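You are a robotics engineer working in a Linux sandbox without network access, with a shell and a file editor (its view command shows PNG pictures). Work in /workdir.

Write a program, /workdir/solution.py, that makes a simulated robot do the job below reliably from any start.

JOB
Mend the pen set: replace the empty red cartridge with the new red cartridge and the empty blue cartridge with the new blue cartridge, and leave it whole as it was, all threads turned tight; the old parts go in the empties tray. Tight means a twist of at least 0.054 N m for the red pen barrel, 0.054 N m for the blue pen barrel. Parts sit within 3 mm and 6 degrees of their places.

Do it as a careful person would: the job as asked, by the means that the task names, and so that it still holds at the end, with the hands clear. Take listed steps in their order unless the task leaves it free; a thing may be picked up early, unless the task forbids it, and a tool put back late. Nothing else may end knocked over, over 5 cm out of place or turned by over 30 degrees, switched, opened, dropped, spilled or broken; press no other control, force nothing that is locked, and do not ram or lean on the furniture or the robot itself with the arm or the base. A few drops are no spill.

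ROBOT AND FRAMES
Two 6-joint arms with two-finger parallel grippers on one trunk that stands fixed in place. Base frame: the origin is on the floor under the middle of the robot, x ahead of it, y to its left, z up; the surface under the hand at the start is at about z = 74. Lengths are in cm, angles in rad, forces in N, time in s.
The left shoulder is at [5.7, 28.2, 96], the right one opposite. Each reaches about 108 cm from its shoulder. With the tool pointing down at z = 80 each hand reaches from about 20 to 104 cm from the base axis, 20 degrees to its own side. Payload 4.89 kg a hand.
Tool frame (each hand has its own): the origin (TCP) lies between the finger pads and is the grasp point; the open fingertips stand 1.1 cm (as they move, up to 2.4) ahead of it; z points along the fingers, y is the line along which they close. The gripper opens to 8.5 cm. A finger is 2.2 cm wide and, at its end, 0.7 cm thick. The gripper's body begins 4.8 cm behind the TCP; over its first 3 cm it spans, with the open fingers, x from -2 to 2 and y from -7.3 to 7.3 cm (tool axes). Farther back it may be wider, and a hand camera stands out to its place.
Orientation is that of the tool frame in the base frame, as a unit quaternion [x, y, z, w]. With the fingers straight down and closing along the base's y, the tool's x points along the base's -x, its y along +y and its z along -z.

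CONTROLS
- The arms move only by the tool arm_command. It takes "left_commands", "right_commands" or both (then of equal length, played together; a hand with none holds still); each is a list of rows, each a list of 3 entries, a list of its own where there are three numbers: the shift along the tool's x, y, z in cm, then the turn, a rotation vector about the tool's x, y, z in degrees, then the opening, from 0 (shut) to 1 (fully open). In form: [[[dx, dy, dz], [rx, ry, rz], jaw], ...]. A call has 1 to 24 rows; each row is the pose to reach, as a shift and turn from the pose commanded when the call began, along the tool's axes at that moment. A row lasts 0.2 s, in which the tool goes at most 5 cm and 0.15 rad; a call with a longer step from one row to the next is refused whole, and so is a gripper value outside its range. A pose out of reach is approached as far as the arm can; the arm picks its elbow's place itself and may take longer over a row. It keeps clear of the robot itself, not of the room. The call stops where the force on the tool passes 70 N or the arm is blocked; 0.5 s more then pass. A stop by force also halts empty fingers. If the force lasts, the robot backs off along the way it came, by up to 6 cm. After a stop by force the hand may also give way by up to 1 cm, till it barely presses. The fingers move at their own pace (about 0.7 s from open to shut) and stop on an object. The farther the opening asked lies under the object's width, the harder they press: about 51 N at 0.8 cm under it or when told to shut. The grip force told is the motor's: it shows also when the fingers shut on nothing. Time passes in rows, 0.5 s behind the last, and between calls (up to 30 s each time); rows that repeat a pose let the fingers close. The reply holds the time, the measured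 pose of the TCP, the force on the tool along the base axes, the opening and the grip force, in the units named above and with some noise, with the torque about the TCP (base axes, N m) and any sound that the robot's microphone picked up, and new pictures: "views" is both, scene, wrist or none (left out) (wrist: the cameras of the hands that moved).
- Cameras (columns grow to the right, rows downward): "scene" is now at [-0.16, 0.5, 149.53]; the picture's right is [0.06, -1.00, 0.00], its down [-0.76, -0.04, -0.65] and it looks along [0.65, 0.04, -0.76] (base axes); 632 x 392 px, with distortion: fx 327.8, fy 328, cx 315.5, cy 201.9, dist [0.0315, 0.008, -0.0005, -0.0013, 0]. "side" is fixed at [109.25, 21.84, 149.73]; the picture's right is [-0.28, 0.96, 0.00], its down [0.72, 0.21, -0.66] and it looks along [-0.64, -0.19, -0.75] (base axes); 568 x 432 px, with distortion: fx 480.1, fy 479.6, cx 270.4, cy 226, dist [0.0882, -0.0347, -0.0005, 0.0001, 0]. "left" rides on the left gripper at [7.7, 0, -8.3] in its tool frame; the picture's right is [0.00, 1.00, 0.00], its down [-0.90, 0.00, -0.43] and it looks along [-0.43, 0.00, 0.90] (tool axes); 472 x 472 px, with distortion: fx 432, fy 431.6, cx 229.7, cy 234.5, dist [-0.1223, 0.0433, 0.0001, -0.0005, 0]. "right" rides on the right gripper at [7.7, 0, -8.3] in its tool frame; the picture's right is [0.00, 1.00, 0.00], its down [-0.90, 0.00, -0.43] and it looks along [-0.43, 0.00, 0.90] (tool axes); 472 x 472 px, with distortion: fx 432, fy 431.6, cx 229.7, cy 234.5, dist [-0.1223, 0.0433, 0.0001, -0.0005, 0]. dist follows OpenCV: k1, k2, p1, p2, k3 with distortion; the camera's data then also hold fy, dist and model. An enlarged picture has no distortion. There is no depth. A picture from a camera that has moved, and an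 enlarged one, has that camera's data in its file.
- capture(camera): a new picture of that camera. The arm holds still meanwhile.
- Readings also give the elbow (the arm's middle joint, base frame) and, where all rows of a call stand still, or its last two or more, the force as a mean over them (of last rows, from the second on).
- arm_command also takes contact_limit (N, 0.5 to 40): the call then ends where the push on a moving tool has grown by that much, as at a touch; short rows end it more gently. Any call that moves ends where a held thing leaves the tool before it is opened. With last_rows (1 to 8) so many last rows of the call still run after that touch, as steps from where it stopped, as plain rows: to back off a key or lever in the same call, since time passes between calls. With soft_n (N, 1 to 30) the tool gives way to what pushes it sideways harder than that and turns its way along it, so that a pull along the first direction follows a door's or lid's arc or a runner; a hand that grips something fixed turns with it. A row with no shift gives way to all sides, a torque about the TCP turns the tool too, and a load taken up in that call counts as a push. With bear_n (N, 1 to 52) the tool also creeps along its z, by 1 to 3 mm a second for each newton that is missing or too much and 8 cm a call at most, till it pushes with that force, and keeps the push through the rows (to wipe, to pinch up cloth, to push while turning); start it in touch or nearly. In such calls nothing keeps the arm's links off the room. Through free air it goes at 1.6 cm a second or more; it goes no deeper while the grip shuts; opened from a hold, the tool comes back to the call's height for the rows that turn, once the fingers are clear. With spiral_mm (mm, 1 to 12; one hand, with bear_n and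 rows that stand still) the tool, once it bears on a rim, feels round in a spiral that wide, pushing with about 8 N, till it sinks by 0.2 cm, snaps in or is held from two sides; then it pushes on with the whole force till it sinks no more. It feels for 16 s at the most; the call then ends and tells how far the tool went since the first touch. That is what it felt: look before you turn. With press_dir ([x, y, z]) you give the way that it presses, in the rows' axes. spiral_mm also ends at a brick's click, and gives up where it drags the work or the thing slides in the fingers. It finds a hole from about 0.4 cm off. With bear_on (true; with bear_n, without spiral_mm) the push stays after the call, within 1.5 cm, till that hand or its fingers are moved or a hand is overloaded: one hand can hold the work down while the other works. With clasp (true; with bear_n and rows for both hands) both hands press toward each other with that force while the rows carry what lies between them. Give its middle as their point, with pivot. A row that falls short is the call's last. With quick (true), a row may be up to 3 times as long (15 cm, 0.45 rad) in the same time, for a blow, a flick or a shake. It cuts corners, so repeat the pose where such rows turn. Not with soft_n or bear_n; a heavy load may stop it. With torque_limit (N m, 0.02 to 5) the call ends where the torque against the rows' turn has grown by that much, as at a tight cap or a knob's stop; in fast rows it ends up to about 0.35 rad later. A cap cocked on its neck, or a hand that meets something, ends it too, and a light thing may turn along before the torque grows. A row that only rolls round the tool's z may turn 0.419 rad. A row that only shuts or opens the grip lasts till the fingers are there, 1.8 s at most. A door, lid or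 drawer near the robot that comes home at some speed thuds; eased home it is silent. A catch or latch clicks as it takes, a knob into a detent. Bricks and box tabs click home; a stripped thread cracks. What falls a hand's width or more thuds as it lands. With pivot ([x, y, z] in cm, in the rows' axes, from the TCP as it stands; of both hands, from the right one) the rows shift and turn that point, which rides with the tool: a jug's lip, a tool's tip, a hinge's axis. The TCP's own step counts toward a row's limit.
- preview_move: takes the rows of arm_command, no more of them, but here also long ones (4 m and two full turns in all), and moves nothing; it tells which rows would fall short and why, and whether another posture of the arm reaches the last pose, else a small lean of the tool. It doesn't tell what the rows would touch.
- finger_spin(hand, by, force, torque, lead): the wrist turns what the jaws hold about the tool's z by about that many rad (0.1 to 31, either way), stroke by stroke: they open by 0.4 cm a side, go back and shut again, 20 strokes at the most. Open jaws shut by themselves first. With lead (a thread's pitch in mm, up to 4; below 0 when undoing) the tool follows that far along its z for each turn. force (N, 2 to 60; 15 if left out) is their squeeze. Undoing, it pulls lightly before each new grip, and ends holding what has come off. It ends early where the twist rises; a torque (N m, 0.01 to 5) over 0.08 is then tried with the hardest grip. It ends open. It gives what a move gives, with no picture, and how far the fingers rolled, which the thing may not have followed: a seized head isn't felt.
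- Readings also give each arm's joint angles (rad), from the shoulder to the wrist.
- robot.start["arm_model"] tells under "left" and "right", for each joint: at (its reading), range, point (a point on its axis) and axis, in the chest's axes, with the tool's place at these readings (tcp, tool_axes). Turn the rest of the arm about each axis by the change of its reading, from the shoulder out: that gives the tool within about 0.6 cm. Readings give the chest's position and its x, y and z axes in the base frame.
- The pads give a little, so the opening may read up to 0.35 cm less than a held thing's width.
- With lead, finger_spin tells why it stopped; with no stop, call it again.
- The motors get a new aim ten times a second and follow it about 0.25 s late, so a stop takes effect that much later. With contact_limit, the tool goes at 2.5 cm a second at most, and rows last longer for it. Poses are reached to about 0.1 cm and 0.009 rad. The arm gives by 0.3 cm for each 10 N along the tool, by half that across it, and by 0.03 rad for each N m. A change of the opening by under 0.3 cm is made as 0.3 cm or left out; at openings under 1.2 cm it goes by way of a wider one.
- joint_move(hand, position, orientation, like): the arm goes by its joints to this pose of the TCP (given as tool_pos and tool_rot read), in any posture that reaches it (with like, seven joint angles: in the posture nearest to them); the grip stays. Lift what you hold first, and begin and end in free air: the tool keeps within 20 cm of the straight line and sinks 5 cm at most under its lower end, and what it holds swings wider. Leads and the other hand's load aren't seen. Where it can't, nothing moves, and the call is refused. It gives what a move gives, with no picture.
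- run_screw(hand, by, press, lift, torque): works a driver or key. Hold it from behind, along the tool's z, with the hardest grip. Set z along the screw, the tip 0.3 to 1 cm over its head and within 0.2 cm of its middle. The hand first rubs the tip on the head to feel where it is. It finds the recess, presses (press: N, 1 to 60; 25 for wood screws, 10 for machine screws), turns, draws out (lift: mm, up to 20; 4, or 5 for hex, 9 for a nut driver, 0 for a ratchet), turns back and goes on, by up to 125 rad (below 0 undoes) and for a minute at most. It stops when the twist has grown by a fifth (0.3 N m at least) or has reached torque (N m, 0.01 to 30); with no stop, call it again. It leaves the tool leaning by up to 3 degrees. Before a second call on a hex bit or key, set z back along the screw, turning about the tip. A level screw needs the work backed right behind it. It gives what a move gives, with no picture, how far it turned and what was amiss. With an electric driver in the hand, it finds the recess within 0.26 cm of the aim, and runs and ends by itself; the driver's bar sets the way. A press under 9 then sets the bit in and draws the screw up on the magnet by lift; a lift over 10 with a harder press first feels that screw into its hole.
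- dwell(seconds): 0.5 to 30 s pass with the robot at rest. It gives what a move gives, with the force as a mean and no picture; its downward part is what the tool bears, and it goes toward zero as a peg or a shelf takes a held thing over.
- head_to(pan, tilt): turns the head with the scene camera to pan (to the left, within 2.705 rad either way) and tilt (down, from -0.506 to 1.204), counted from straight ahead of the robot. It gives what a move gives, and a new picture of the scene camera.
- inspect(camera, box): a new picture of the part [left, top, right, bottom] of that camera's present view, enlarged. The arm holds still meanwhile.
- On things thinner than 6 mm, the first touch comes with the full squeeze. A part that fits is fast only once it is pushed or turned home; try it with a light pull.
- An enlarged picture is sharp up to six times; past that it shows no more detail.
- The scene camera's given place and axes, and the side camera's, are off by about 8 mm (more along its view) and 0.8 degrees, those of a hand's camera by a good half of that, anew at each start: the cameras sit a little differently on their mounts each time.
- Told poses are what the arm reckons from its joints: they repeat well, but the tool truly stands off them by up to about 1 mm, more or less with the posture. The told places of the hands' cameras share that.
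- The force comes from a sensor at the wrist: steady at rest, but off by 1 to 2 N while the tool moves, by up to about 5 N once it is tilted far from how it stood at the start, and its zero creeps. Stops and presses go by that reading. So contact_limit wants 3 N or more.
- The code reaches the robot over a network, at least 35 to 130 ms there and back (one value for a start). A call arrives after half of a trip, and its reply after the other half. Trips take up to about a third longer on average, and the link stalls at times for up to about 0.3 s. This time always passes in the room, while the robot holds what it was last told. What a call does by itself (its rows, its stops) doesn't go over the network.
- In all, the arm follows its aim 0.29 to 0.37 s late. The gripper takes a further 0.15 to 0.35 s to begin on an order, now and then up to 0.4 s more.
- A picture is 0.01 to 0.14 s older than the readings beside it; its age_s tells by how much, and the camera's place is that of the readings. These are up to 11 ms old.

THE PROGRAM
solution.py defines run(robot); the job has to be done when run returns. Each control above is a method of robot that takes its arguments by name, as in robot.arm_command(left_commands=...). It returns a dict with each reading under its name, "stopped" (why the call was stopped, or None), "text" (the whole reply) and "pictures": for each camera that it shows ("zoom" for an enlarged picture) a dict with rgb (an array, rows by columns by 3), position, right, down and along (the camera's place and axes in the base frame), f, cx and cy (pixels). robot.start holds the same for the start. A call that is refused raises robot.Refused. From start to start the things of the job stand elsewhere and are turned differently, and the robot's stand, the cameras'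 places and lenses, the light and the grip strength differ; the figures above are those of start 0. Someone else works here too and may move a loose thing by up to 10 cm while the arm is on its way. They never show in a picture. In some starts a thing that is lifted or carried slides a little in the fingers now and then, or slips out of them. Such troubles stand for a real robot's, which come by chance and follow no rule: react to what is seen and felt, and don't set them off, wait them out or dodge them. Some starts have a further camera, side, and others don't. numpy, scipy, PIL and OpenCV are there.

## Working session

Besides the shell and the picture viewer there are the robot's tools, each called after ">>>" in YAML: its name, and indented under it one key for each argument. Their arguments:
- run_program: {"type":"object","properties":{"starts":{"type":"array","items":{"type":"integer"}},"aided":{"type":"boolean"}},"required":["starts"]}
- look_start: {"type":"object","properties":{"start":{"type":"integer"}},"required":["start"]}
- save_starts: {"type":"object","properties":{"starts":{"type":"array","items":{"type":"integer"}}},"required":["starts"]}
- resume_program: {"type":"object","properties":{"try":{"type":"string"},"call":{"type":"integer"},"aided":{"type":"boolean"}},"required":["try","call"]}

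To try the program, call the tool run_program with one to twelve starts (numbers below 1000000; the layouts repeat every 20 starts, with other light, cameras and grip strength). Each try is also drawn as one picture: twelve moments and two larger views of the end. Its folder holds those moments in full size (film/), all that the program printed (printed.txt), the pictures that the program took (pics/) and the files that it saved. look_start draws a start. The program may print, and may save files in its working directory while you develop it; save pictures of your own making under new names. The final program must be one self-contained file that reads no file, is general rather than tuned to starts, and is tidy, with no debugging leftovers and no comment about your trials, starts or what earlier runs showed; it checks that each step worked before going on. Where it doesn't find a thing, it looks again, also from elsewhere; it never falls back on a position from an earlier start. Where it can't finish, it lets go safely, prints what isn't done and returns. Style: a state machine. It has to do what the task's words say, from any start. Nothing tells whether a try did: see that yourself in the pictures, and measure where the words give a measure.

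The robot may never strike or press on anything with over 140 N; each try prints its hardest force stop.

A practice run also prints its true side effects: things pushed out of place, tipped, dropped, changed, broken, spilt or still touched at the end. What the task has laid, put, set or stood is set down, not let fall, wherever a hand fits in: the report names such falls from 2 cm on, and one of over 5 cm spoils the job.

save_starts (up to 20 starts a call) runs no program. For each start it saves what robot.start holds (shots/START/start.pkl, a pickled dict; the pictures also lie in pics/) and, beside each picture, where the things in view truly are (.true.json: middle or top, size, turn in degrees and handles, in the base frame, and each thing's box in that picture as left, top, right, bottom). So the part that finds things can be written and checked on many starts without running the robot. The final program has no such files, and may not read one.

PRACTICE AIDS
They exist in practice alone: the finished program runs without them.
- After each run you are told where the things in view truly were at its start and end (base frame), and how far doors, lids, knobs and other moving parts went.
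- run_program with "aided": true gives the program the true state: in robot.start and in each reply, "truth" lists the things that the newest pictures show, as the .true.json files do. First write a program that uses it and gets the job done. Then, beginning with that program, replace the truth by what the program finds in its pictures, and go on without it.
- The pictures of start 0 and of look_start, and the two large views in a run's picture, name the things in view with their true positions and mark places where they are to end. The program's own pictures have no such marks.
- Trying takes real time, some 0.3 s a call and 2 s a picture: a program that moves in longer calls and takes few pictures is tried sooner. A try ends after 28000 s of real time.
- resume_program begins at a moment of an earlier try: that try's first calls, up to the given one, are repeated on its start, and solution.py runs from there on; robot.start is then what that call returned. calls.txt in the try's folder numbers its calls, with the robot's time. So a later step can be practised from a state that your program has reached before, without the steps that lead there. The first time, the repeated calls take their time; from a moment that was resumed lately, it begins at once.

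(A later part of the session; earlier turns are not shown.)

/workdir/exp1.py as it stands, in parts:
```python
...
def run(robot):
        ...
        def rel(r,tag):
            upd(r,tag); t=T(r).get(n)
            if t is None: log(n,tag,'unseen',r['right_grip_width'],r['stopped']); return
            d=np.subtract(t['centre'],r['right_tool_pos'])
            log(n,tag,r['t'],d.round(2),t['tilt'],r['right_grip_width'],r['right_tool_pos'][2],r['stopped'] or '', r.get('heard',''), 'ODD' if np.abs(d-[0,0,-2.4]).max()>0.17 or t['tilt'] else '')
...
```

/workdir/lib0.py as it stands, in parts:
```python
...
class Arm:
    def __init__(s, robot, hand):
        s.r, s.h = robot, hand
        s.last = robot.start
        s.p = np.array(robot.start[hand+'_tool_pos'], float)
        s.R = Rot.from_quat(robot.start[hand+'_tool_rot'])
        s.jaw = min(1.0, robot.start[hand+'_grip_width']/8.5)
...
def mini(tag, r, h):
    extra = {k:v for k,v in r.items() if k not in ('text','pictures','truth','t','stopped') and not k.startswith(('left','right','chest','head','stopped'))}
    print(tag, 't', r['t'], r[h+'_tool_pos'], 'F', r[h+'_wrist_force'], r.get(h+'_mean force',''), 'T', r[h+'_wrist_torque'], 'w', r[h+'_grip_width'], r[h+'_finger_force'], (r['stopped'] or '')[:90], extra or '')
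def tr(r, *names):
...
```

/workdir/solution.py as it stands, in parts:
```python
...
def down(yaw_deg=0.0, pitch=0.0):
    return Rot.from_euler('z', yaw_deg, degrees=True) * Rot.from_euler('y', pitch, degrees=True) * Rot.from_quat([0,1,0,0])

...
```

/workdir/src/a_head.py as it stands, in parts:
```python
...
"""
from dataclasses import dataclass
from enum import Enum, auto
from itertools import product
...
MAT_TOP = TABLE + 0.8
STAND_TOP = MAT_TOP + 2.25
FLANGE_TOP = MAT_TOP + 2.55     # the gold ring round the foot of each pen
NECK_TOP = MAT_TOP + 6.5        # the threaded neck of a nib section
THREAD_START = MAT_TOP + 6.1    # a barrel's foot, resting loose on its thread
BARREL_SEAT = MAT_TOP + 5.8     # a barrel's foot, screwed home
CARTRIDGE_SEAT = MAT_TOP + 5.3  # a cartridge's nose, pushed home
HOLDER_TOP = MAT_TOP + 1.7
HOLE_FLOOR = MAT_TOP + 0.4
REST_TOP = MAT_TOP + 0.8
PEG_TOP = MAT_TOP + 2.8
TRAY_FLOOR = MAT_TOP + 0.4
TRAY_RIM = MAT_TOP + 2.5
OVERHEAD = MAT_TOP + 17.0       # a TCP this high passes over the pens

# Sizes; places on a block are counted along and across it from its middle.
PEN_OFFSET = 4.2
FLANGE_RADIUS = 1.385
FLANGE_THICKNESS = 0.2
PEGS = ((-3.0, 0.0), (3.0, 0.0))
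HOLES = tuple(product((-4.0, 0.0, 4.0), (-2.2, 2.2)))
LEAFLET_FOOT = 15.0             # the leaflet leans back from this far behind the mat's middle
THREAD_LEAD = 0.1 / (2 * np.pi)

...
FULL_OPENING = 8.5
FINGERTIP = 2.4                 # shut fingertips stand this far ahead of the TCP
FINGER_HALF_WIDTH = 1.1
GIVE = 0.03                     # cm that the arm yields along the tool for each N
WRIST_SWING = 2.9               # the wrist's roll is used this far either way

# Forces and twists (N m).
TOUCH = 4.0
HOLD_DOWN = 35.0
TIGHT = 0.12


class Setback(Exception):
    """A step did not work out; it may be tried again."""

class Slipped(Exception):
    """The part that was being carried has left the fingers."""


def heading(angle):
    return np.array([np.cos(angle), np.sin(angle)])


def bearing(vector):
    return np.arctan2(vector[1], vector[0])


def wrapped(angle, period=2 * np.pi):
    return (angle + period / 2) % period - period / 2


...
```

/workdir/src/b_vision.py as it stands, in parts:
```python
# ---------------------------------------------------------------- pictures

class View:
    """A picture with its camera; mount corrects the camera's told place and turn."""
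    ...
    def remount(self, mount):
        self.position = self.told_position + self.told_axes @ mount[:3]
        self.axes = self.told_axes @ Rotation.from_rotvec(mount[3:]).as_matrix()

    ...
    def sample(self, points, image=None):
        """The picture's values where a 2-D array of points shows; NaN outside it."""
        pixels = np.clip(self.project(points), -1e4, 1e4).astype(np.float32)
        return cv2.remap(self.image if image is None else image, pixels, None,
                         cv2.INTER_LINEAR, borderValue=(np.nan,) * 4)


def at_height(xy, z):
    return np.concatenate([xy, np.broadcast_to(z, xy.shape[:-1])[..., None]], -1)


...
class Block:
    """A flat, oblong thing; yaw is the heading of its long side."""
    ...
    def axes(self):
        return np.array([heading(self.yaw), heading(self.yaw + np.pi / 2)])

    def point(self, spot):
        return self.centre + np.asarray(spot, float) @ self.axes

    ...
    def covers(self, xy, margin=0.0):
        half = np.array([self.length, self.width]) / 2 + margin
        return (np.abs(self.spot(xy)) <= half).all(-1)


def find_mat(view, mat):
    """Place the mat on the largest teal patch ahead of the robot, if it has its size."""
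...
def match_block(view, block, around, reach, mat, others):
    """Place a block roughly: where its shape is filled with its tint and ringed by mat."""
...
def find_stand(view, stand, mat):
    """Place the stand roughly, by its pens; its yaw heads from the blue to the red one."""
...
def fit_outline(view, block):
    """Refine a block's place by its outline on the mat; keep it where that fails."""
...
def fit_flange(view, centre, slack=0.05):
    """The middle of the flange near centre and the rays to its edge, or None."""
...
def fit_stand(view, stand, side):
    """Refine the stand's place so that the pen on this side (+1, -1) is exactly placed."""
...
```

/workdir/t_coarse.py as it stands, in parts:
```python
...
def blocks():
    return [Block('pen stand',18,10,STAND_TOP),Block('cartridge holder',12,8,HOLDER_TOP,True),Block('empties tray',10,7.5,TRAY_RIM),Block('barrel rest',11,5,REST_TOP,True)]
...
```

```bash
cd /workdir; cat > src/d_arm.py <<'E'
# ---------------------------------------------------------------- arms

@dataclass(eq=False)
class Pose:
    """A hand's pose. At yaw 0 its camera is on the robot's side; lean points the way
    that the wrist leans out from above the fingers and is as long as that angle."""
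    xy: np.ndarray
    z: float
    yaw: float = 0.0
    lean: np.ndarray = (0.0, 0.0)

    @property
    def position(self):
        return np.r_[self.xy, self.z]

    @property
    def rotation(self):
        return (Rotation.from_rotvec([-self.lean[1], self.lean[0], 0.0])
                * Rotation.from_rotvec([0.0, 0.0, self.yaw]) * Rotation.from_quat([0, 1, 0, 0]))

    def at(self, z):
        return replace(self, z=z)

    def shifted(self, shift):
        return replace(self, xy=self.xy + shift[:2], z=self.z + shift[2])

    def backed(self, distance):
        """Drawn back along the fingers."""
        return self.shifted(self.rotation.apply([0.0, 0.0, -distance]))

    def path_to(self, goal, stride, swing):
        """Poses that lead to the goal in steps of at most stride cm and swing rad."""
        first, last = (np.r_[pose.position, pose.yaw, pose.lean] for pose in (self, goal))
        way = last - first
        steps = max(np.linalg.norm(way[:3]) / stride, (abs(way[3]) + np.hypot(*way[4:])) / swing)
        return [Pose(v[:2], v[2], v[3], v[4:]) for v in np.linspace(first, last, int(steps) + 2)[1:]]


def hand_shape(width):
    """Points that fill a hand at this opening, in the tool's axes."""
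    half, knuckle = width / 2, 6.3 + 0.13 * width
    z = np.r_[-20:-2.5:1.0, -2.0, -1.4, -0.6, 0.2, 1.0, 1.7, FINGERTIP][:, None, None]
    outer = np.interp(z, (-10, -7, -6, -2, -1.4, 1.7, FINGERTIP),
                      (4.2, knuckle, knuckle, half + 3.3, half + 1.25, half + 1.25, half + 0.7))
    inner = np.where(z > -4.8, half, 0.0)
    x = np.interp(z, (-10, -8, -4.8, -1.4), (3.8, 2, 2, FINGER_HALF_WIDTH)) * np.linspace(-1, 1, 7)
    y = inner + (outer - inner) * np.linspace(0, 1, 6)[:, None]
    side = np.stack(np.broadcast_arrays(x, y, z), -1).reshape(-1, 3)
    camera = list(product(np.linspace(-5.4, 9.8, 16), (-1.4, 0, 1.4), (-11.6, -8.2)))
    return np.vstack([side, side * (1, -1, 1), camera])


class Arm:
    """One arm with its hand, its camera and the part that it holds."""

    def __init__(self, robot, name, readings):
        self.robot, self.name, self.readings = robot, name, readings
        self.side = 1 if name == "left" else -1
        self.roll_sign = np.sign(robot.start["arm_model"][name]["axis"][6][2])
        self.mount = None
        self.opening = FULL_OPENING
        self.load = None
        self.foot = np.zeros(3)     # the held part's lower end, in the tool's axes

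    def reading(self, key):
        return np.array(self.readings[f"{self.name}_{key}"], float)

    @property
    def twist(self):
        """The wrist's roll from the middle of its range, counted like yaw."""
        return self.roll_sign * self.reading("joint angles")[6]

    @property
    def pose(self):
        position, rotation = self.reading("tool_pos"), Rotation.from_quat(self.reading("tool_rot"))
        up = rotation.apply([0.0, 0.0, -1.0])
        pose = Pose(position[:2], position[2], 0.0, up[:2] / np.sinc(np.arccos(min(up[2], 1)) / np.pi))
        yaw = -(pose.rotation.inv() * rotation).as_rotvec()[2]
        return replace(pose, yaw=self.twist + wrapped(yaw - self.twist))

    def shape(self):
        """Points that fill the hand and what it holds, in the tool's axes."""
        points = hand_shape(self.opening)
        if self.load is None:
            return points
        ring = at_height(self.load.radius * heading(np.arange(8) * np.pi / 4).T, 0.0)
        return np.vstack([points, self.foot + ring, self.foot / 2 + ring])

    def send(self, rows, **options):
        """Play rows of (shift, turn); raise Slipped if the held part goes missing."""
        start = self.pose
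        rows = [[np.asarray(shift, float).tolist(), np.degrees(turn).tolist(),
                 self.opening / FULL_OPENING] for shift, turn in rows]
        reply = self.robot.arm_command(**{f"{self.name}_commands": rows}, **options)
        self.readings.update(reply)
        if self.load is not None and self.reading("grip_width") < self.load.radius:
            part, self.load = self.load, None
            back = start.xy - self.pose.xy
            part.lose(self.pose.xy + back * min(1.0, 3.0 / (np.linalg.norm(back) + 1e-6)))
            raise Slipped(f"the {part.name} slipped from the fingers")
        return reply

    def stay(self, rows=3, **options):
        return self.send([(np.zeros(3), np.zeros(3))] * rows, **options)

    def force(self):
        """The steady force on the tool."""
        self.stay()
        return self.reading("mean force")

    def follow(self, goal, stride=4.0, **options):
        """Go straight to a pose; False if the robot stopped on the way."""
        path = self.pose.path_to(goal, stride, 0.12)
        for first in range(0, len(path), MOST_ROWS):
            origin, back = self.pose.position, self.pose.rotation.inv()
            rows = [(back.apply(pose.position - origin), (back * pose.rotation).as_rotvec())
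                    for pose in path[first:first + MOST_ROWS]]
            if self.send(rows, **options)["stopped"]:
                return False
        return True

    def move(self, goal, tolerance=0.3, **options):
        """Go straight to a pose through free air."""
        for attempt in range(3):
            pose = self.pose
            miss = max(np.linalg.norm(pose.position - goal.position),
                       10 * (pose.rotation.inv() * goal.rotation).magnitude())
            if miss < tolerance or (attempt == 2 and miss < 0.3):
                return
            if attempt == 2 or not self.follow(goal, **options):
                raise Setback(f"the {self.name} hand did not get where it should")

    def feel(self, z, stride=0.15):
        """Creep down (or up) to this height; True if the hand met something first."""
        return not self.follow(self.pose.at(z), stride, contact_limit=TOUCH)

    def roll(self, angle, lead=0.0, swing=0.4, **options):
        """Turn clockwise about the fingers, advancing by lead per rad; False if stopped."""
        steps = int(abs(angle) / swing) + 1
        for first in range(0, steps, MOST_ROWS):
            turns = angle / steps * np.arange(1, min(MOST_ROWS, steps - first) + 1)
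            if self.send([((0, 0, lead * t), (0, 0, t)) for t in turns], **options)["stopped"]:
                return False
        return True

    def open(self, opening):
        """Set the fingers' opening, letting go of what they hold."""
        self.load = None
        if opening != self.opening:
            self.opening = opening
            self.stay(2)

    def grip(self, part):
        """Shut the fingers; True if they stop on something as thick as the part."""
        self.open(0.0)
        return -0.35 < self.reading("grip_width") - 2 * part.radius < 0.25

    def look(self):
        picture = self.robot.capture(camera=self.name)["pictures"][self.name]
        return View(picture) if self.mount is None else View(picture, self.mount)


E
cat > src/e_bench.py <<'E'
# ---------------------------------------------------------------- what stands where

class Bench:
    """The things of the job, and the room that they leave for a hand."""

    def __init__(self):
        self.mat = Block("mat", 64.0, 28.0, MAT_TOP)
        self.stand = Block("pen stand", 18.0, 10.0, STAND_TOP)
        self.holder = Block("cartridge holder", 12.0, 8.0, HOLDER_TOP, wooden=True)
        self.tray = Block("empties tray", 10.0, 7.5, TRAY_RIM)
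        self.rest = Block("barrel rest", 11.0, 5.0, REST_TOP, wooden=True)
        self.blocks = (self.stand, self.holder, self.tray, self.rest)
        self.pens = (Pen("red", 1, self.stand, self.holder), Pen("blue", -1, self.stand, self.holder))
        self.parts = [part for pen in self.pens for part in (pen.barrel, pen.empty, pen.new)]

    def others(self, block):
        return [other for other in self.blocks if other is not block and other.centre is not None]

    def posts(self):
        """(place, radius, top) of all that sticks up from the blocks and the mat."""
        for pen in self.pens:
            yield self.stand.point(pen.spot), FLANGE_RADIUS, FLANGE_TOP
            yield self.stand.point(pen.spot), 0.9, NECK_TOP
        for spot in PEGS:
            yield self.rest.point(spot), 0.5, PEG_TOP
        for spot in HOLES:
            yield self.holder.point(spot), CARTRIDGE_RADIUS, HOLE_FLOOR + CARTRIDGE_LENGTH
        for part in self.parts:
            if part.spot is not None:
                yield part.xy, part.radius, part.foot + part.length

    def ground(self, xy, margin=0.0):
        """The height of the mat and the blocks at these places, all grown by the margin."""
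        along, across = np.moveaxis(self.mat.spot(xy), -1, 0)
        leaflet = MAT_TOP + 1.9 * (margin - across - LEAFLET_FOOT)
        height = np.clip(np.where(np.abs(along) > TABLE_END, np.inf, leaflet), MAT_TOP, LEAFLET_TOP)
        for block in self.blocks:
            top = block.top
            if block is self.tray:
                top = np.where(block.covers(xy, -TRAY_WALL - margin), TRAY_FLOOR, top)
            height = np.where(block.covers(xy, margin), np.maximum(height, top), height)
        return height

    def headroom(self, shape, pose, margin, spare=None):
        """How far a hand could sink; a post at the spared place does not count."""
        points = pose.position + pose.rotation.apply(shape)
        xy = points[:, :2]
        height = self.ground(xy, margin)
        for place, radius, top in self.posts():
            if spare is None or np.linalg.norm(place - spare) > 0.6:
                near = ((xy - place) ** 2).sum(1) < (radius + margin) ** 2
                height[near] = np.maximum(height[near], top)
        return np.min(points[:, 2] - height - np.where(shape[:, 2] < -1.5, margin, 0.0))

    def roomiest(self, choices, spare=None):
        """The first choice, a list of (shape, pose), among those with the most room."""
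        choices = [choice for choice in choices
                   if all(abs(pose.yaw) <= EASY_YAW for _, pose in choice)]
        for margin in (1.0, 0.6, 0.3, 0.1):
            for choice in choices:
                if all(self.headroom(shape, pose, margin, spare) >= 0 for shape, pose in choice):
                    return [pose for _, pose in choice]
        return None

    def crossing_height(self, shape, start, goal):
        """A height at which a hand passes clear over all between two poses."""
        low = max(start.z, goal.z)
        path = [start.at(low)] + start.at(low).path_to(goal.at(low), 1.5, 0.25)
        return low + max(0.0, 0.8 - min(self.headroom(shape, pose, 1.0) for pose in path))

    def free_spots(self, near):
        """Places on the mat with room round them, the nearest first."""
        grid = self.mat.point(list(product(np.arange(-28, 29, 2.0), np.arange(-10, 7, 2.0))))
        room = np.zeros(len(grid))
        for margin in np.arange(1.0, 8.0):
            room += self.ground(grid, margin) <= MAT_TOP
        for place, _, _ in self.posts():
            room = np.minimum(room, np.linalg.norm(grid - place, axis=1) - 1)
        return grid[np.argsort(np.linalg.norm(grid - near, axis=1) - 10 * room)]


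E
cat > src/c_parts.py <<'E'
# ---------------------------------------------------------------- loose parts

class Place(Enum):
    SEATED = auto()     # screwed or pushed home on its pen
    PERCHED = auto()    # on its pen, but not fast
    STORED = auto()     # upright in the holder or on the rest
    HELD = auto()
    LOOSE = auto()      # somewhere near its last known place
    DISCARDED = auto()


class Part:
    """A barrel or a cartridge. It is gripped upright, hang above its foot."""

    def __init__(self, name, colour, radius, length, hang):
        self.name, self.colour = name, colour
        self.radius, self.length, self.hang = radius, length, hang
        self.clearance = 2 * radius + 1.3
        self.place = self.base = self.spot = self.foot = self.last_seen = None

    def put(self, place, base=None, spot=None, foot=None):
        self.place, self.base, self.spot, self.foot = place, base, spot, foot

    def lose(self, xy):
        self.put(Place.LOOSE)
        self.last_seen = xy

    @property
    def xy(self):
        return self.base.point(self.spot)


class Pen:
    def __init__(self, colour, side, stand, holder):
        self.colour, self.side = colour, side
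        self.spot = np.array([side * PEN_OFFSET, 0.0])
        self.barrel = Part(f"{colour} barrel", colour, BARREL_RADIUS, BARREL_LENGTH, 4.4)
        self.empty, self.new = (Part(f"{age} {colour} cartridge", colour, CARTRIDGE_RADIUS,
                                     CARTRIDGE_LENGTH, 3.9) for age in ("empty", "new"))
        self.barrel.put(Place.SEATED, stand, self.spot, BARREL_SEAT)
        self.empty.put(Place.SEATED, stand, self.spot, CARTRIDGE_SEAT)
        self.new.put(Place.STORED, holder)


def inked(view, part, xy, foot):
    """How strongly the part's colour shows where it would stand."""
    ring = np.vstack([np.zeros(2), 0.6 * part.radius * heading(np.arange(6) * np.pi / 3).T])
    heights = foot + part.length * np.linspace(0.5, 1.0, 10)
    rgb = view.sample(at_height(np.tile(xy + ring, (len(heights), 1, 1)), heights[:, None]))
    return np.percentile(ink(np.nan_to_num(rgb), part.colour), 80)


E
python3 - <<'E'
s=open('/workdir/src/a_head.py').read()
s=s.replace("from dataclasses import dataclass\n","from collections import Counter\nfrom dataclasses import dataclass, replace\n")
s=s.replace("OVERHEAD = MAT_TOP + 17.0       # a TCP this high passes over the pens\n","LEAFLET_TOP = MAT_TOP + 26.0\nLOOKOUT = MAT_TOP + 18.0        # the TCP's height for a look at what lies below\n")
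s=s.replace("PEGS = (","BARREL_RADIUS, BARREL_LENGTH = 0.775, 7.3\nCARTRIDGE_RADIUS, CARTRIDGE_LENGTH = 0.365, 3.8\nTRAY_WALL = 0.45\nPEGS = (")
s=s.replace("THREAD_LEAD =","TABLE_END = 48.0                # farther than this beside the mat's middle, furniture may stand\nTHREAD_LEAD =")
s=s.replace("WRIST_SWING = 2.9               # the wrist's roll is used this far either way\n","WRIST_SWING = 2.9               # the wrist's roll is used this far either way\nEASY_YAW = np.radians(131)      # both hands can turn this far anywhere over the mat\nMOST_ROWS = 24\n")
open('/workdir/src/a_head.py','w').write(s)
E
```

```text
(no output)
```

```bash
cd /workdir; wc -l src/*; tail -5 src/c_parts.py src/d_arm.py src/e_bench.py; sed -n 8,62p src/a_head.py
```

```text
   89 src/a_head.py
  305 src/b_vision.py
   52 src/c_parts.py
  162 src/d_arm.py
   81 src/e_bench.py
  689 total
"""
from collections import Counter
from dataclasses import dataclass, replace
from enum import Enum, auto
from itertools import product

import cv2
import numpy as np
from scipy.ndimage import gaussian_filter1d, maximum_filter
from scipy.optimize import least_squares, minimize
from scipy.spatial.transform import Rotation

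# Heights.
TABLE = 74.0
MAT_TOP = TABLE + 0.8
STAND_TOP = MAT_TOP + 2.25
FLANGE_TOP = MAT_TOP + 2.55     # the gold ring round the foot of each pen
NECK_TOP = MAT_TOP + 6.5        # the threaded neck of a nib section
THREAD_START = MAT_TOP + 6.1    # a barrel's foot, resting loose on its thread
BARREL_SEAT = MAT_TOP + 5.8     # a barrel's foot, screwed home
CARTRIDGE_SEAT = MAT_TOP + 5.3  # a cartridge's nose, pushed home
HOLDER_TOP = MAT_TOP + 1.7
HOLE_FLOOR = MAT_TOP + 0.4
REST_TOP = MAT_TOP + 0.8
PEG_TOP = MAT_TOP + 2.8
TRAY_FLOOR = MAT_TOP + 0.4
TRAY_RIM = MAT_TOP + 2.5
LEAFLET_TOP = MAT_TOP + 26.0
LOOKOUT = MAT_TOP + 18.0        # the TCP's height for a look at what lies below

# Sizes; places on a block are counted along and across it from its middle.
PEN_OFFSET = 4.2
FLANGE_RADIUS = 1.385
FLANGE_THICKNESS = 0.2
BARREL_RADIUS, BARREL_LENGTH = 0.775, 7.3
CARTRIDGE_RADIUS, CARTRIDGE_LENGTH = 0.365, 3.8
TRAY_WALL = 0.45
PEGS = ((-3.0, 0.0), (3.0, 0.0))
HOLES = tuple(product((-4.0, 0.0, 4.0), (-2.2, 2.2)))
LEAFLET_FOOT = 15.0             # the leaflet leans back from this far behind the mat's middle
TABLE_END = 48.0                # farther than this beside the mat's middle, furniture may stand
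THREAD_LEAD = 0.1 / (2 * np.pi)

# The hands.
FULL_OPENING = 8.5
FINGERTIP = 2.4                 # shut fingertips stand this far ahead of the TCP
FINGER_HALF_WIDTH = 1.1
GIVE = 0.03                     # cm that the arm yields along the tool for each N
WRIST_SWING = 2.9               # the wrist's roll is used this far either way
EASY_YAW = np.radians(131)      # both hands can turn this far anywhere over the mat
MOST_ROWS = 24

# Forces and twists (N m).
TOUCH = 4.0
HOLD_DOWN = 35.0tail: option used in invalid context -- 5
```

```bash
cd /workdir; python3 - <<'E'
s=open('src/e_bench.py').read()
s=s.replace("np.arange(-10, 7, 2.0)","np.arange(-6, 11, 2.0)")
s=s.replace('''        self.pens = (Pen("red", 1, self.stand, self.holder), Pen("blue", -1, self.stand, self.holder))
''','''        self.pens = [Pen(colour, side, self.stand, self.holder)
                     for colour, side in (("red", 1), ("blue", -1))]
''').replace("pen.spot","pen.socket")
open('src/e_bench.py','w').write(s)
s=open('src/c_parts.py').read()
s=s.replace('''    def __init__(self, name, colour, radius, length, hang):
        self.name, self.colour = name, colour
        self.radius, self.length, self.hang = radius, length, hang
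        self.clearance = 2 * radius + 1.3
''','''    def __init__(self, name, pen, radius, length, hang):
        self.name, self.pen = name, pen
        self.radius, self.length, self.hang = radius, length, hang
        self.opening = 2 * radius + 1.3     # fingers this far apart go round it freely
''')
a=s.index("class Pen:"); b=s.index("def inked")
s=s[:a]+'''class Pen:
    """One pen and the parts that belong to it; socket is its place on the stand."""

    def __init__(self, colour, side, stand, holder):
        self.colour, self.socket = colour, np.array([side * PEN_OFFSET, 0.0])
        self.barrel = Part(f"{colour} barrel", self, BARREL_RADIUS, BARREL_LENGTH, 4.4)
        self.empty, self.new = (Part(f"{age} {colour} cartridge", self, CARTRIDGE_RADIUS,
                                     CARTRIDGE_LENGTH, 4.0) for age in ("empty", "new"))
        self.barrel.put(Place.SEATED, stand, self.socket, BARREL_SEAT)
        self.empty.put(Place.SEATED, stand, self.socket, CARTRIDGE_SEAT)
        self.new.put(Place.STORED, holder, None, HOLE_FLOOR)
        self.turned = 0.0                   # how far the barrel has been screwed back on


'''+s[b:].replace("part.colour","part.pen.colour")
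open('src/c_parts.py','w').write(s)
s=open('src/d_arm.py').read()
s=s.replace('''    def feel(self, z, stride=0.15):
        """Creep down (or up) to this height; True if the hand met something first."""
        return not self.follow(self.pose.at(z), stride, contact_limit=TOUCH)
''','''    def feel(self, goal, stride=0.2):
        """Creep to a pose; True if the hand met something first."""
        return not self.follow(goal, stride, contact_limit=TOUCH)
''')
s=s.replace('''    def follow(self, goal''','''    def torque(self):
        """The steady twist about the vertical that the hand feels."""
        return np.mean([self.stay(1)[f"{self.name}_wrist_torque"][2] for _ in range(3)])

    def follow(self, goal''')
s=s.replace('''    def look(self):''','''    def hold(self, part, foot):
        """Note that the gripped part, whose lower end is at foot, is carried from now on."""
        self.load, self.foot = part, self.pose.rotation.inv().apply(foot - self.pose.position)
        part.put(Place.HELD)

    def look(self):''')
open('src/d_arm.py','w').write(s)
E
cat > src/f_job.py <<'E'
# ---------------------------------------------------------------- the job

class Step(Enum):
    SURVEY = auto()
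    CALIBRATE = auto()
    UNSCREW = auto()
    PARK = auto()
    PULL = auto()
    DISCARD = auto()
    TAKE = auto()
    INSERT = auto()
    PRESS = auto()
    MOUNT = auto()
    TIGHTEN = auto()
    RECOVER = auto()
    DONE = auto()


YAWS = np.radians(sorted(range(-130, 131, 10), key=abs))


class Job:
    """A state machine: the step that is due follows from where each part is."""

    def __init__(self, robot):
        self.robot, self.bench = robot, Bench()
        readings = dict(robot.start)
        self.arms = self.left, self.right = [Arm(robot, name, readings) for name in ("left", "right")]
        self.surveyed = False
        self.setbacks = Counter()
        self.handlers = {
            Step.SURVEY: self.survey, Step.CALIBRATE: self.calibrate, Step.UNSCREW: self.unscrew,
            Step.PARK: self.park, Step.PULL: self.pull, Step.DISCARD: self.discard,
            Step.TAKE: self.take, Step.INSERT: self.insert, Step.PRESS: self.press,
            Step.MOUNT: self.mount, Step.TIGHTEN: self.tighten, Step.RECOVER: self.recover}

    def next_step(self):
        """The step that is due, and what it works on."""
        if not self.surveyed:
            return Step.SURVEY, self.bench.mat
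        for arm in self.arms:
            if arm.mount is None:
                return Step.CALIBRATE, arm
        for part in self.bench.parts:
            if part.place is Place.LOOSE:
                return Step.RECOVER, part
        for pen in self.bench.pens:
            if pen.new.place is Place.SEATED:
                plan = {pen.barrel: {Place.STORED: Step.TAKE, Place.HELD: Step.MOUNT,
                                     Place.PERCHED: Step.TIGHTEN}}
            else:
                plan = {pen.barrel: {Place.SEATED: Step.UNSCREW, Place.HELD: Step.PARK},
                        pen.empty: {Place.SEATED: Step.PULL, Place.HELD: Step.DISCARD},
                        pen.new: {Place.STORED: Step.TAKE, Place.HELD: Step.INSERT,
                                  Place.PERCHED: Step.PRESS}}
            for part, steps in plan.items():
                if part.place in steps:
                    return steps[part.place], part
        return Step.DONE, None

    def run(self):
        step, subject = self.next_step()
        while step is not Step.DONE and self.setbacks[step, subject] < MOST_TRIES:
            try:
                self.handlers[step](subject)
            except (Setback, self.robot.Refused) as trouble:
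                print(f"{step.name} ({subject.name}): {trouble}")
                self.setbacks[step, subject] += 1
            step, subject = self.next_step()
        self.withdraw()
        self.report()

    def withdraw(self):
        """Set down what is still held and take both hands clear."""
        for arm in self.arms if self.surveyed else ():
            with suppress(Setback, self.robot.Refused):
                if arm.load is not None:
                    self.set_down(arm)
            with suppress(Setback, self.robot.Refused):
                self.retire(arm)

    def report(self):
        undone = [text for pen in self.bench.pens for text, done in (
            (f"the {pen.empty.name} is not in the tray", pen.empty.place is Place.DISCARDED),
            (f"the {pen.new.name} is not fitted", pen.new.place is Place.SEATED),
            (f"the {pen.barrel.name} is not screwed on", pen.barrel.place is Place.SEATED))
            if not done]
        print("Not done: " + "; ".join(undone) if undone else "Both pens are mended.")

    # ------------------------------------------------------------ getting about

    @property
    def carrier(self):
        return next(arm for arm in self.arms if arm.load is not None)

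    def travel(self, arm, goal):
        """Go up, across and down to a pose."""
        start = arm.pose
        if np.linalg.norm(np.r_[goal.xy - start.xy, 5 * (goal.yaw - start.yaw),
                                10 * (goal.lean - start.lean)]) > 0.3:
            height = self.bench.crossing_height(arm.shape(), start, goal)
            arm.move(start.at(height))
            arm.move(goal.at(height))
        arm.move(goal)

    def retire(self, arm):
        """Wait beside the mat, out of the other hand's way and the head's view."""
        self.travel(arm, Pose(self.bench.mat.centre + (-12.0, 3.0 + 39.0 * arm.side), MAT_TOP + 31))

    def use(self, arm):
        self.retire(self.right if arm is self.left else self.left)
        return arm

    def nearer_arm(self, xy):
        return self.left if xy[1] > self.bench.stand.centre[1] else self.right

    def upright_pose(self, xy, z, opening):
        """A pose with the fingers straight down, turned so that the hand has room."""
        shape = hand_shape(opening)
        poses = self.bench.roomiest([[(shape, Pose(xy, z, yaw))] for yaw in YAWS], xy)
        if poses is None:
            raise Setback("there is no room for the hand")
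        return poses[0]

    # ------------------------------------------------------------ looking

    def head_views(self):
        """Pictures from the head: as it stands, then turned to either side."""
        yield View(self.robot.capture(camera="scene")["pictures"]["scene"])
        for pan, tilt in ((0.0, 0.85), (0.4, 0.8), (-0.4, 0.8), (0.0, 0.85)):
            yield View(self.robot.head_to(pan=pan, tilt=tilt)["pictures"]["scene"])

    def survey(self, mat):
        """Find the mat and, roughly, the things on it."""
        bench = self.bench
        for view in self.head_views():
            for block in bench.blocks:
                block.centre = None
            if find_mat(view, mat) and find_stand(view, bench.stand, mat) and all(
                    match_block(view, block, mat.centre, mat.length / 2, mat, bench.others(block))
                    for block in bench.blocks[1:]):
                self.surveyed = True
                return
        for arm in self.arms:
            arm.move(arm.pose.shifted((-4.0, 6.0 * arm.side, 6.0)))
        raise Setback("the pen set is not all in view")

    def calibrate(self, arm):
        """Measure how a hand's camera sits, from the pens' flanges seen from all round."""
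        bench, stand = self.bench, self.bench.stand
        self.use(arm).open(FULL_OPENING)
        believed, sightings = stand.centre, []
        for rise, yaw in ((8.0, 0.0), (0.0, -2.1), (0.0, 0.0), (0.0, 2.1)):
            self.travel(arm, Pose(stand.centre, LOOKOUT + rise, yaw))
            view = arm.look()
            if not sightings and not match_block(view, stand, stand.centre, 13.0, bench.mat, []):
                self.surveyed = False
                raise Setback("the pen stand is not below the hand")
            fit_outline(view, stand)
            for side in (1, -1):
                flange = fit_flange(view, stand.point((side * PEN_OFFSET, 0.0)))
                if flange is not None:
                    sightings.append((view, side, *flange))
        if min(sum(sighting[1] == side for sighting in sightings) for side in (1, -1)) < 3:
            raise Setback("the pens' flanges were not seen from enough sides")
        mount, error = solve_mount(sightings)
        if error > 0.04:
            raise Setback("the views of the flanges do not agree")
        arm.mount = mount
        view.remount(mount)
        fit_outline(view, stand)
        if np.linalg.norm(stand.centre - believed) < 5.0:
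            for block in [bench.mat] + bench.others(stand):
                block.centre = block.centre + stand.centre - believed

    def locate(self, arm, block, spot=(0.0, 0.0), yaw=0.0):
        """Hover over a spot on a block and measure the block anew; gives the last picture."""
        bench = self.bench
        for attempt, turn in enumerate((0.0, 0.0, 0.0, 0.8, -0.8)):
            expected = block.point(spot)
            hover = Pose(expected, LOOKOUT, np.clip(yaw + turn, -EASY_YAW, EASY_YAW))
            self.travel(arm, hover)
            view = arm.look()
            if block is bench.stand:
                found = fit_stand(view, block, np.sign(spot[0])) or (
                    fit_outline(view, block) and fit_stand(view, block, np.sign(spot[0])))
            else:
                found = fit_outline(view, block)
            if found and np.linalg.norm(block.point(spot) - expected) < 2.0:
                return view
            if not found and attempt != 2:
                self.travel(arm, hover.at(LOOKOUT + 15.0))
                match_block(arm.look(), block, block.centre, 13.0, bench.mat, bench.others(block))
            elif not found:
                self.retire(arm)
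                any(match_block(view, block, bench.mat.centre, bench.mat.length / 2, bench.mat,
                                bench.others(block)) for view in self.head_views())
        raise Setback(f"the {block.name} was not found")

    # ------------------------------------------------------------ handling

    def straddle(self, arm, part, pose):
        """Bring the open fingers down round an upright part, to this pose."""
        arm.open(part.opening)
        above = pose.at(pose.z - part.hang + part.length + FINGERTIP + 0.6)
        self.travel(arm, above)
        if arm.feel(pose, 0.5):
            arm.move(above)
            raise Setback(f"the fingers met something beside the {part.name}")
        arm.move(pose, tolerance=0.025)

    def grip(self, arm, part, xy):
        if not arm.grip(part):
            arm.open(part.opening)
            part.lose(xy)
            raise Setback(f"the {part.name} is not between the fingers")

    def lift(self, arm, part, xy, foot):
        """Pick up an upright part; where there is room, a grip across centres it first."""
        shape, z = hand_shape(part.opening), foot + part.hang
        poses = self.bench.roomiest(
            [[(shape, Pose(xy, z, yaw + share * turn)) for share in (1.0, 0.5, 0.0)]
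             for yaw in YAWS for turn in (np.pi / 2, -np.pi / 2)], xy
        ) or [self.upright_pose(xy, z, part.opening)]
        self.straddle(arm, part, poses[0])
        if len(poses) > 1:
            self.grip(arm, part, xy)
            arm.open(part.opening)
            arm.roll(poses[0].yaw - poses[-1].yaw)
            arm.move(poses[-1], tolerance=0.025)
        self.grip(arm, part, xy)
        arm.hold(part, np.r_[arm.pose.xy, foot])
        arm.move(poses[-1].at(z + 2.5), stride=1.0)

    def lower_into(self, arm, block, spot, entry, seat, slack):
        """Guide the held part's foot past the height entry, down to within slack of seat,
        and let go of it there."""
        part, hang = arm.load, arm.foot[2]
        self.locate(arm, block, spot, self.upright_pose(block.point(spot), seat + hang, part.opening).yaw)
        goal = self.upright_pose(block.point(spot), seat + hang, part.opening)
        self.travel(arm, goal.at(entry + hang + 1.2))
        arm.move(goal.at(entry + hang + 0.7), tolerance=0.025)
        touched = arm.feel(goal.at(goal.z - 0.6))
        for _ in range(2):
            if touched and arm.pose.z > goal.z + slack:
                arm.stay(4, bear_n=8.0, spiral_mm=3.5)
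                arm.follow(arm.pose.shifted((0.0, 0.0, 8.0 * GIVE)))
        if not touched or arm.pose.z > goal.z + slack:
            arm.move(arm.pose.at(entry + hang + 1.2), stride=1.0)
            self.set_down(arm)
            raise Setback(f"the {part.name} did not go into its place")
        arm.open(part.opening)

    # ------------------------------------------------------------ the steps for each pen

    def unscrew(self, barrel):
        """Undo the barrel stroke by stroke, till a light pull lifts it off its thread."""
        arm = self.use(self.left)
        self.locate(arm, barrel.base, barrel.spot)
        xy = barrel.xy
        self.straddle(arm, barrel, Pose(xy, barrel.foot + barrel.hang))
        for stroke in range(MOST_STROKES):
            arm.roll(arm.twist + WRIST_SWING)
            self.grip(arm, barrel, xy)
            if not arm.roll(-2 * WRIST_SWING, THREAD_LEAD, torque_limit=0.35):
                arm.open(barrel.opening)
                raise Setback("the barrel does not turn")
            arm.open(barrel.opening)
            if stroke < 3:
                continue
            arm.roll(arm.pose.yaw)
            pose = Pose(xy, THREAD_START + barrel.hang)
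            arm.move(pose, tolerance=0.025)
            self.grip(arm, barrel, xy)
            free = arm.force()[2]
            if not arm.feel(pose.at(pose.z + 0.35), 0.04) and free - arm.force()[2] < 2.5:
                arm.hold(barrel, arm.pose.position - (0.0, 0.0, barrel.hang))
                arm.move(pose.at(pose.z + 3.8), stride=1.0)
                return
            arm.follow(pose)
            arm.open(barrel.opening)
        raise Setback("the barrel does not come off its thread")

    def park(self, barrel):
        """Stand the barrel on the peg that is farther from the pens."""
        rest, stand = self.bench.rest, self.bench.stand
        arm = self.use(self.carrier)
        peg = max(PEGS, key=lambda peg: np.linalg.norm(rest.point(peg) - stand.centre))
        self.lower_into(arm, rest, peg, PEG_TOP, REST_TOP, 1.0)
        barrel.put(Place.STORED, rest, rest.spot(arm.pose.xy), REST_TOP)

    def pull(self, empty):
        """Pull the empty cartridge while the other hand's fingertips hold the stand down."""
        stand = self.bench.stand
        helper = self.use(self.nearer_arm(empty.xy))
        puller = self.right if helper is self.left else self.left
        self.locate(helper, stand, empty.spot)
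        outward, choices = bearing(empty.xy - stand.centre), []
        for way in sorted(helper.side * np.radians(np.arange(45, 131, 5)),
                          key=lambda way: abs(wrapped(way - outward))):
            tip = Pose(empty.xy + 2.8 * heading(way), STAND_TOP + 0.8,
                       wrapped(way - np.pi / 2, np.pi), 0.7 * heading(way))
            choices.append([(hand_shape(0.0), tip.backed(FINGERTIP)),
                            (hand_shape(empty.opening), Pose(empty.xy, empty.foot + empty.hang, way))])
        poses = self.bench.roomiest(choices, empty.xy)
        if poses is None:
            raise Setback("there is no room for both hands")
        brace, grasp = poses
        helper.open(0.0)
        self.travel(helper, brace.shifted((0.0, 0.0, 0.7)))
        try:
            if not helper.feel(brace.at(brace.z - 1.2)) or helper.pose.z > brace.z + 0.2:
                raise Setback("the fingertips did not land on the stand")
            helper.stay(6, bear_n=HOLD_DOWN, bear_on=True,
                        press_dir=brace.rotation.inv().apply([0.0, 0.0, -1.0]).tolist())
            self.locate(puller, stand, empty.spot, grasp.yaw)
            self.draw(puller, empty, replace(grasp, xy=empty.xy))
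        finally:
            helper.follow(helper.pose.shifted((0.0, 0.0, HOLD_DOWN * GIVE + 0.4)), 0.4)
            helper.move(helper.pose.backed(7.0), stride=2.0)
            self.retire(helper)

    def draw(self, arm, empty, pose):
        self.straddle(arm, empty, pose)
        self.grip(arm, empty, pose.xy)
        free = arm.force()[2]
        arm.follow(pose.at(pose.z + 1.7), 0.1)
        if free - arm.force()[2] > 3.0:
            arm.follow(pose, 0.3)
            arm.open(empty.opening)
            arm.move(pose.at(LOOKOUT))
            raise Setback("the cartridge does not come out")
        arm.hold(empty, arm.pose.position - (0.0, 0.0, empty.hang))

    def discard(self, empty):
        """Set the empty cartridge's nose on the tray's floor, aslant, so that it lies down."""
        bench, tray = self.bench, self.bench.tray
        arm = self.use(self.carrier)
        self.locate(arm, tray)
        lane = 0.8 * np.sign(empty.pen.socket[0])
        shape, choices = hand_shape(1.6), []
        for slant, way, half_turn in product((0.55, 0.3), (1, -1), (0, 1)):
            lean = slant * way * heading(tray.yaw)
            pose = Pose(tray.point((-1.8 * way, lane)), TRAY_FLOOR + 0.25,
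                        wrapped(tray.yaw + half_turn * np.pi), lean)
            choices.append([(shape, pose.shifted(-pose.rotation.apply(arm.foot)))])
        choices.sort(key=lambda choice: (-np.hypot(*choice[0][1].lean), -arm.side * choice[0][1].lean[1]))
        poses = bench.roomiest(choices)
        if poses is None:
            raise Setback("there is no room for the hand over the tray")
        goal = poses[0]
        self.travel(arm, goal.at(goal.z + 2.5))
        if not arm.feel(goal.at(goal.z - 1.2)) or arm.pose.z > goal.z + 1.4:
            raise Setback("the cartridge did not reach the tray's floor")
        arm.open(1.6)
        empty.put(Place.DISCARDED)
        arm.move(arm.pose.shifted((0.0, 0.0, 4.0)), stride=1.0)

    def take(self, part):
        """Pick a new cartridge, known by its colour, or a parked barrel."""
        arm = self.use(self.nearer_arm(part.base.centre))
        arm.open(FULL_OPENING)
        view = self.locate(arm, part.base)
        spots = HOLES if part.spot is None else [part.spot]
        shown = [inked(view, part, part.base.point(spot), part.foot) for spot in spots]
        if max(shown) < 0.2:
            part.lose(part.base.centre)
            raise Setback(f"the {part.name} does not show on the {part.base.name}")
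        part.spot = spots[np.argmax(shown)]
        self.lift(arm, part, part.xy, part.foot)

    def insert(self, new):
        stand = self.bench.stand
        self.lower_into(self.use(self.carrier), stand, new.pen.socket, NECK_TOP, CARTRIDGE_SEAT, 0.65)
        new.put(Place.PERCHED, stand, new.pen.socket, CARTRIDGE_SEAT + 0.2)

    def press(self, new):
        """Push the cartridge home with shut fingertips, harder and harder till it snaps in."""
        arm = min(self.arms, key=lambda arm: np.linalg.norm(arm.pose.position - np.r_[new.xy, NECK_TOP]))
        self.locate(self.use(arm), new.base, new.spot)
        home = self.upright_pose(new.xy, CARTRIDGE_SEAT + new.length + FINGERTIP, 0.0)
        arm.open(0.0)
        self.travel(arm, home.at(home.z + 1.5))
        free = arm.force()[2]
        if not arm.feel(home.at(home.z - 0.7)):
            new.lose(new.xy)
            raise Setback(f"the {new.name} is not in the pen")
        snapped, push = False, 0.0
        while not snapped and push < FIRMEST_PUSH and arm.pose.z > home.z - 0.5:
            step = GIVE * min(7.0, FIRMEST_PUSH + 1.0 - push)
            reply = arm.send([((0.0, 0.0, step), np.zeros(3))] * 4)
            snapped, push = "snap" in str(reply.get("heard")), arm.reading("mean force")[2] - free
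        seated = abs(arm.pose.z - home.z) < (0.4 if snapped else 0.25)
        arm.follow(arm.pose.shifted((0.0, 0.0, 3.0)), 0.5)
        if not seated:
            new.lose(new.xy)
            raise Setback(f"the {new.name} did not go home")
        new.put(Place.SEATED, new.base, new.spot, CARTRIDGE_SEAT)

    def mount(self, barrel):
        stand, pen = self.bench.stand, barrel.pen
        self.lower_into(self.use(self.carrier), stand, pen.socket, CARTRIDGE_SEAT + CARTRIDGE_LENGTH,
                        THREAD_START, 0.25)
        barrel.put(Place.PERCHED, stand, pen.socket, THREAD_START)
        pen.turned = 0.0

    def tighten(self, barrel):
        """Screw the barrel on till the twist rises, which has to take some turns."""
        arm, pen = self.use(self.left), barrel.pen
        self.locate(arm, barrel.base, barrel.spot)
        xy = barrel.xy
        self.straddle(arm, barrel, Pose(xy, barrel.foot + barrel.hang))
        for _ in range(MOST_STROKES):
            arm.roll(arm.twist - WRIST_SWING)
            slack = arm.torque()
            self.grip(arm, barrel, xy)
            twist = 0.0
            while twist < TIGHT and arm.twist > 0.1 - WRIST_SWING:
                before = arm.twist
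                if twist > TIGHT / 2:
                    arm.roll(0.07)
                else:
                    arm.roll(before + WRIST_SWING, THREAD_LEAD,
                             0.4 if pen.turned < 2.5 * np.pi else 0.15, torque_limit=0.06)
                pen.turned += before - arm.twist
                twist = arm.torque() - slack
            arm.open(barrel.opening)
            if twist >= TIGHT:
                arm.roll(arm.pose.yaw)
                break
        if twist < TIGHT or pen.turned < 3 * np.pi:
            self.unscrew(barrel)
            raise Setback("the thread did not take")
        barrel.put(Place.SEATED, barrel.base, barrel.spot, BARREL_SEAT)

    # ------------------------------------------------------------ parts that got away

    def set_down(self, arm):
        """Stand the held part on a free place of the mat."""
        part = arm.load
        xy = self.bench.free_spots(arm.pose.xy)[0]
        goal = self.upright_pose(xy, MAT_TOP + arm.foot[2], part.opening)
        self.travel(arm, goal.at(goal.z + 2.0))
        arm.feel(goal.at(goal.z - 1.0))
        arm.open(part.opening)
        part.lose(xy)

    def recover(self, part):
        raise Setback("lost")


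def run(robot):
    Job(robot).run()
E
python3 - <<'E'
s=open('/workdir/src/a_head.py').read()
s=s.replace("from dataclasses import","from contextlib import suppress\nfrom dataclasses import")
s=s.replace("TIGHT = 0.12\n","FIRMEST_PUSH = 48.0\nTIGHT = 0.12\n\nMOST_STROKES = 8\nMOST_TRIES = 5\n")
s=s.replace("class Slipped(Exception):","class Slipped(Setback):")
open('/workdir/src/a_head.py','w').write(s)
E
cat > dev.py <<'E'


# ======================================================== dev harness
import time as _time, pickle as _pickle, traceback as _tb
_LOG = open('log.txt', 'w')
_CFG = dict(CFG)
def _log(*a): print(*a, file=_LOG, flush=True)
_TRUE = {}
_PICS = []
class _Spy:
    def __init__(s, robot): s._r = robot; s.start = robot.start; s.Refused = robot.Refused; s.n = 0; s.t = 0
    def __getattr__(s, name):
        f = getattr(s._r, name)
        def call(**kw):
            s.n += 1
            try: r = f(**kw)
            except s.Refused as e:
                _log(f'  #{s.n} {name} REFUSED {e}'); raise
            s.t = r.get('t', s.t)
            for t in r.get('truth') or []:
                if 'centre' in t: _TRUE[t['name']] = dict(t, when=s.n)
            if name == 'arm_command':
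                h = 'left' if 'left_commands' in kw else 'right'; rows = kw[h + '_commands']
                o = {k: v for k, v in kw.items() if not k.endswith('commands') and k != 'press_dir'}
                _log(f"  #{s.n} t{s.t:.0f} {h[0].upper()} n{len(rows)} d{np.round(rows[-1][0], 2).tolist()} r{np.round(rows[-1][1]).tolist()} {o or ''} -> {r[h + '_tool_pos']} F{r.get(h + '_mean force', r[h + '_wrist_force'])} Tz{r[h + '_wrist_torque'][2]} w{r[h + '_grip_width']}",
                     r.get('heard') or '', ('STOP ' + r['stopped'][:110]) if r['stopped'] else '',
                     ' | '.join(l for l in r['text'].split('\n') if not l.startswith(('left', 'right', 'chest', 'head', 't:')))[:400] if 'spiral_mm' in kw else '')
            else:
                _log(f'  #{s.n} {name} {kw}')
                for k, p in (r.get('pictures') or {}).items():
                    _PICS.append(dict(n=s.n, cam=k, pic=p, truth=[t for t in r.get('truth') or [] if 'centre' in t]))
            return r
        return call
def _tname(part):
    return part.name.replace(' barrel', ' pen barrel').replace('new ', '')
_locate = Job.locate
def _loc(self, arm, block, spot=(0.0, 0.0), yaw=0.0):
    v = _locate(self, arm, block, spot, yaw)
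    t = _TRUE.get(block.name)
    if t: _log(f"   LOC {block.name} err {np.round(block.centre - t['centre'][:2], 2)} yaw {np.degrees(wrapped(block.yaw - np.radians(t['yaw']), np.pi)):.1f}")
    return v
Job.locate = _loc
_inked = inked
def inked(view, part, xy, foot):
    v = _inked(view, part, xy, foot); _log(f'   INK {part.name} {v:.2f}'); return v
_solve = solve_mount
def solve_mount(s):
    m, e = _solve(s); _log('   MOUNT', len(s), np.round(m, 4), 'err %.3f' % e); return m, e
def run(robot):
    spy = _Spy(robot); job = Job(spy); t0 = _time.time()
    for step, f in list(job.handlers.items()):
        def h(subject, step=step, f=f):
            _log(f'== {step.name} {subject.name} (call {spy.n}, t {spy.t:.0f}, real {_time.time() - t0:.0f})')
            try: f(subject)
            except Exception as e:
                _log('!!', type(e).__name__, e); raise
        job.handlers[step] = h
    if 'hook' in globals(): hook(job, spy)
    try: job.run()
    except _Stop: pass
    except Exception: _log(_tb.format_exc()); print(_tb.format_exc()[-600:])
    _log(f'== END call {spy.n} t {spy.t:.0f} real {_time.time() - t0:.0f}')
    if _CFG.get('pics', True):
        _pickle.dump(dict(pics=_PICS, mounts={a.name: a.mount for a in job.arms}), open('data.pkl', 'wb'))
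class _Stop(Exception): pass
E
cat > build.sh <<'E'
#!/bin/bash
# ./build.sh            -> final solution.py
# ./build.sh dev [hook] -> with logging harness (and a hook file)
cd /workdir
cat src/[a-z]_*.py > solution.py
if [ "$1" = dev ]; then echo "CFG = {}" >> solution.py; [ -n "$2" ] && cat "$2" >> solution.py; cat dev.py >> solution.py; fi
python3 -m py_compile solution.py && wc -l solution.py
E
chmod +x build.sh; ./build.sh dev; python3 -m pyflakes solution.py 2>/dev/null | head
```

```text
1225 solution.py
```

>>> run_program:
  starts: [0]
  aided: true

```text
start 0: the program ran to its end; ended at 1687 s after 1383 calls; force stops 0; side effects: none; picture: runs/018_start0/film.png
truly, at the start (base frame, cm): pen stand middle [60.7, 5.0, 77.3], turned -93.0 degrees; red nib section middle [60.9, 9.2, 79.3], turned -93.0 degrees; red cartridge middle [61.3, -17.0, 77.1], turned -91.0 degrees; red pen barrel middle [60.9, 9.2, 84.2], turned -93.0 degrees; blue nib section middle [60.5, 0.8, 79.3], turned -93.0 degrees; blue cartridge middle [65.8, -9.1, 77.1], turned -91.0 degrees; blue pen barrel middle [60.5, 0.8, 84.2], turned -93.0 degrees; empties tray top [59.6, 27.5, 75.2], turned -91.0 degrees; black cartridge middle [61.4, -13.0, 77.1], turned -91.0 degrees; green cartridge middle [61.4, -9.0, 77.1], turned -91.0 degrees; cartridge holder middle [63.6, -13.0, 75.6], turned -91.0 degrees; empties tray middle [59.6, 27.5, 76.0], turned -91.0 degrees; teal work mat middle [62.8, 7.5, 74.4], turned -91.0 degrees; barrel rest middle [69.6, 27.4, 76.2], turned -91.0 degrees; tester pen leaflet middle [89.7, 8.3, 87.3], turned -89.0 degrees
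truly, at the end (base frame, cm): pen stand middle [60.9, 5.0, 77.3], turned -92.0 degrees; red nib section middle [61.1, 9.2, 79.3], turned -92.0 degrees; red cartridge middle [61.1, 9.2, 82.0], turned -90.0 degrees; red pen barrel middle [61.1, 9.2, 84.2], turned 154.0 degrees; blue nib section middle [60.7, 0.8, 79.3], turned -92.0 degrees; blue cartridge middle [60.7, 0.8, 82.0], turned -101.0 degrees; blue pen barrel middle [60.7, 0.8, 84.2], turned 135.0 degrees; empty red cartridge middle [58.7, 27.4, 75.6], turned 179.0 degrees; empty blue cartridge middle [60.4, 27.6, 75.6], turned 179.0 degrees; empties tray top [59.6, 27.5, 75.2], turned -91.0 degrees; black cartridge middle [61.4, -13.0, 77.1], turned -90.0 degrees; green cartridge middle [61.4, -9.0, 77.1], turned -90.0 degrees; cartridge holder middle [63.6, -13.1, 75.6], turned -90.0 degrees; empties tray middle [59.6, 27.5, 76.0], turned -91.0 degrees; mounting board middle [65.0, -63.0, 90.1], turned -90.0 degrees; barrel rest middle [69.6, 27.4, 76.2], turned -91.0 degrees
Both pens are mended.
```

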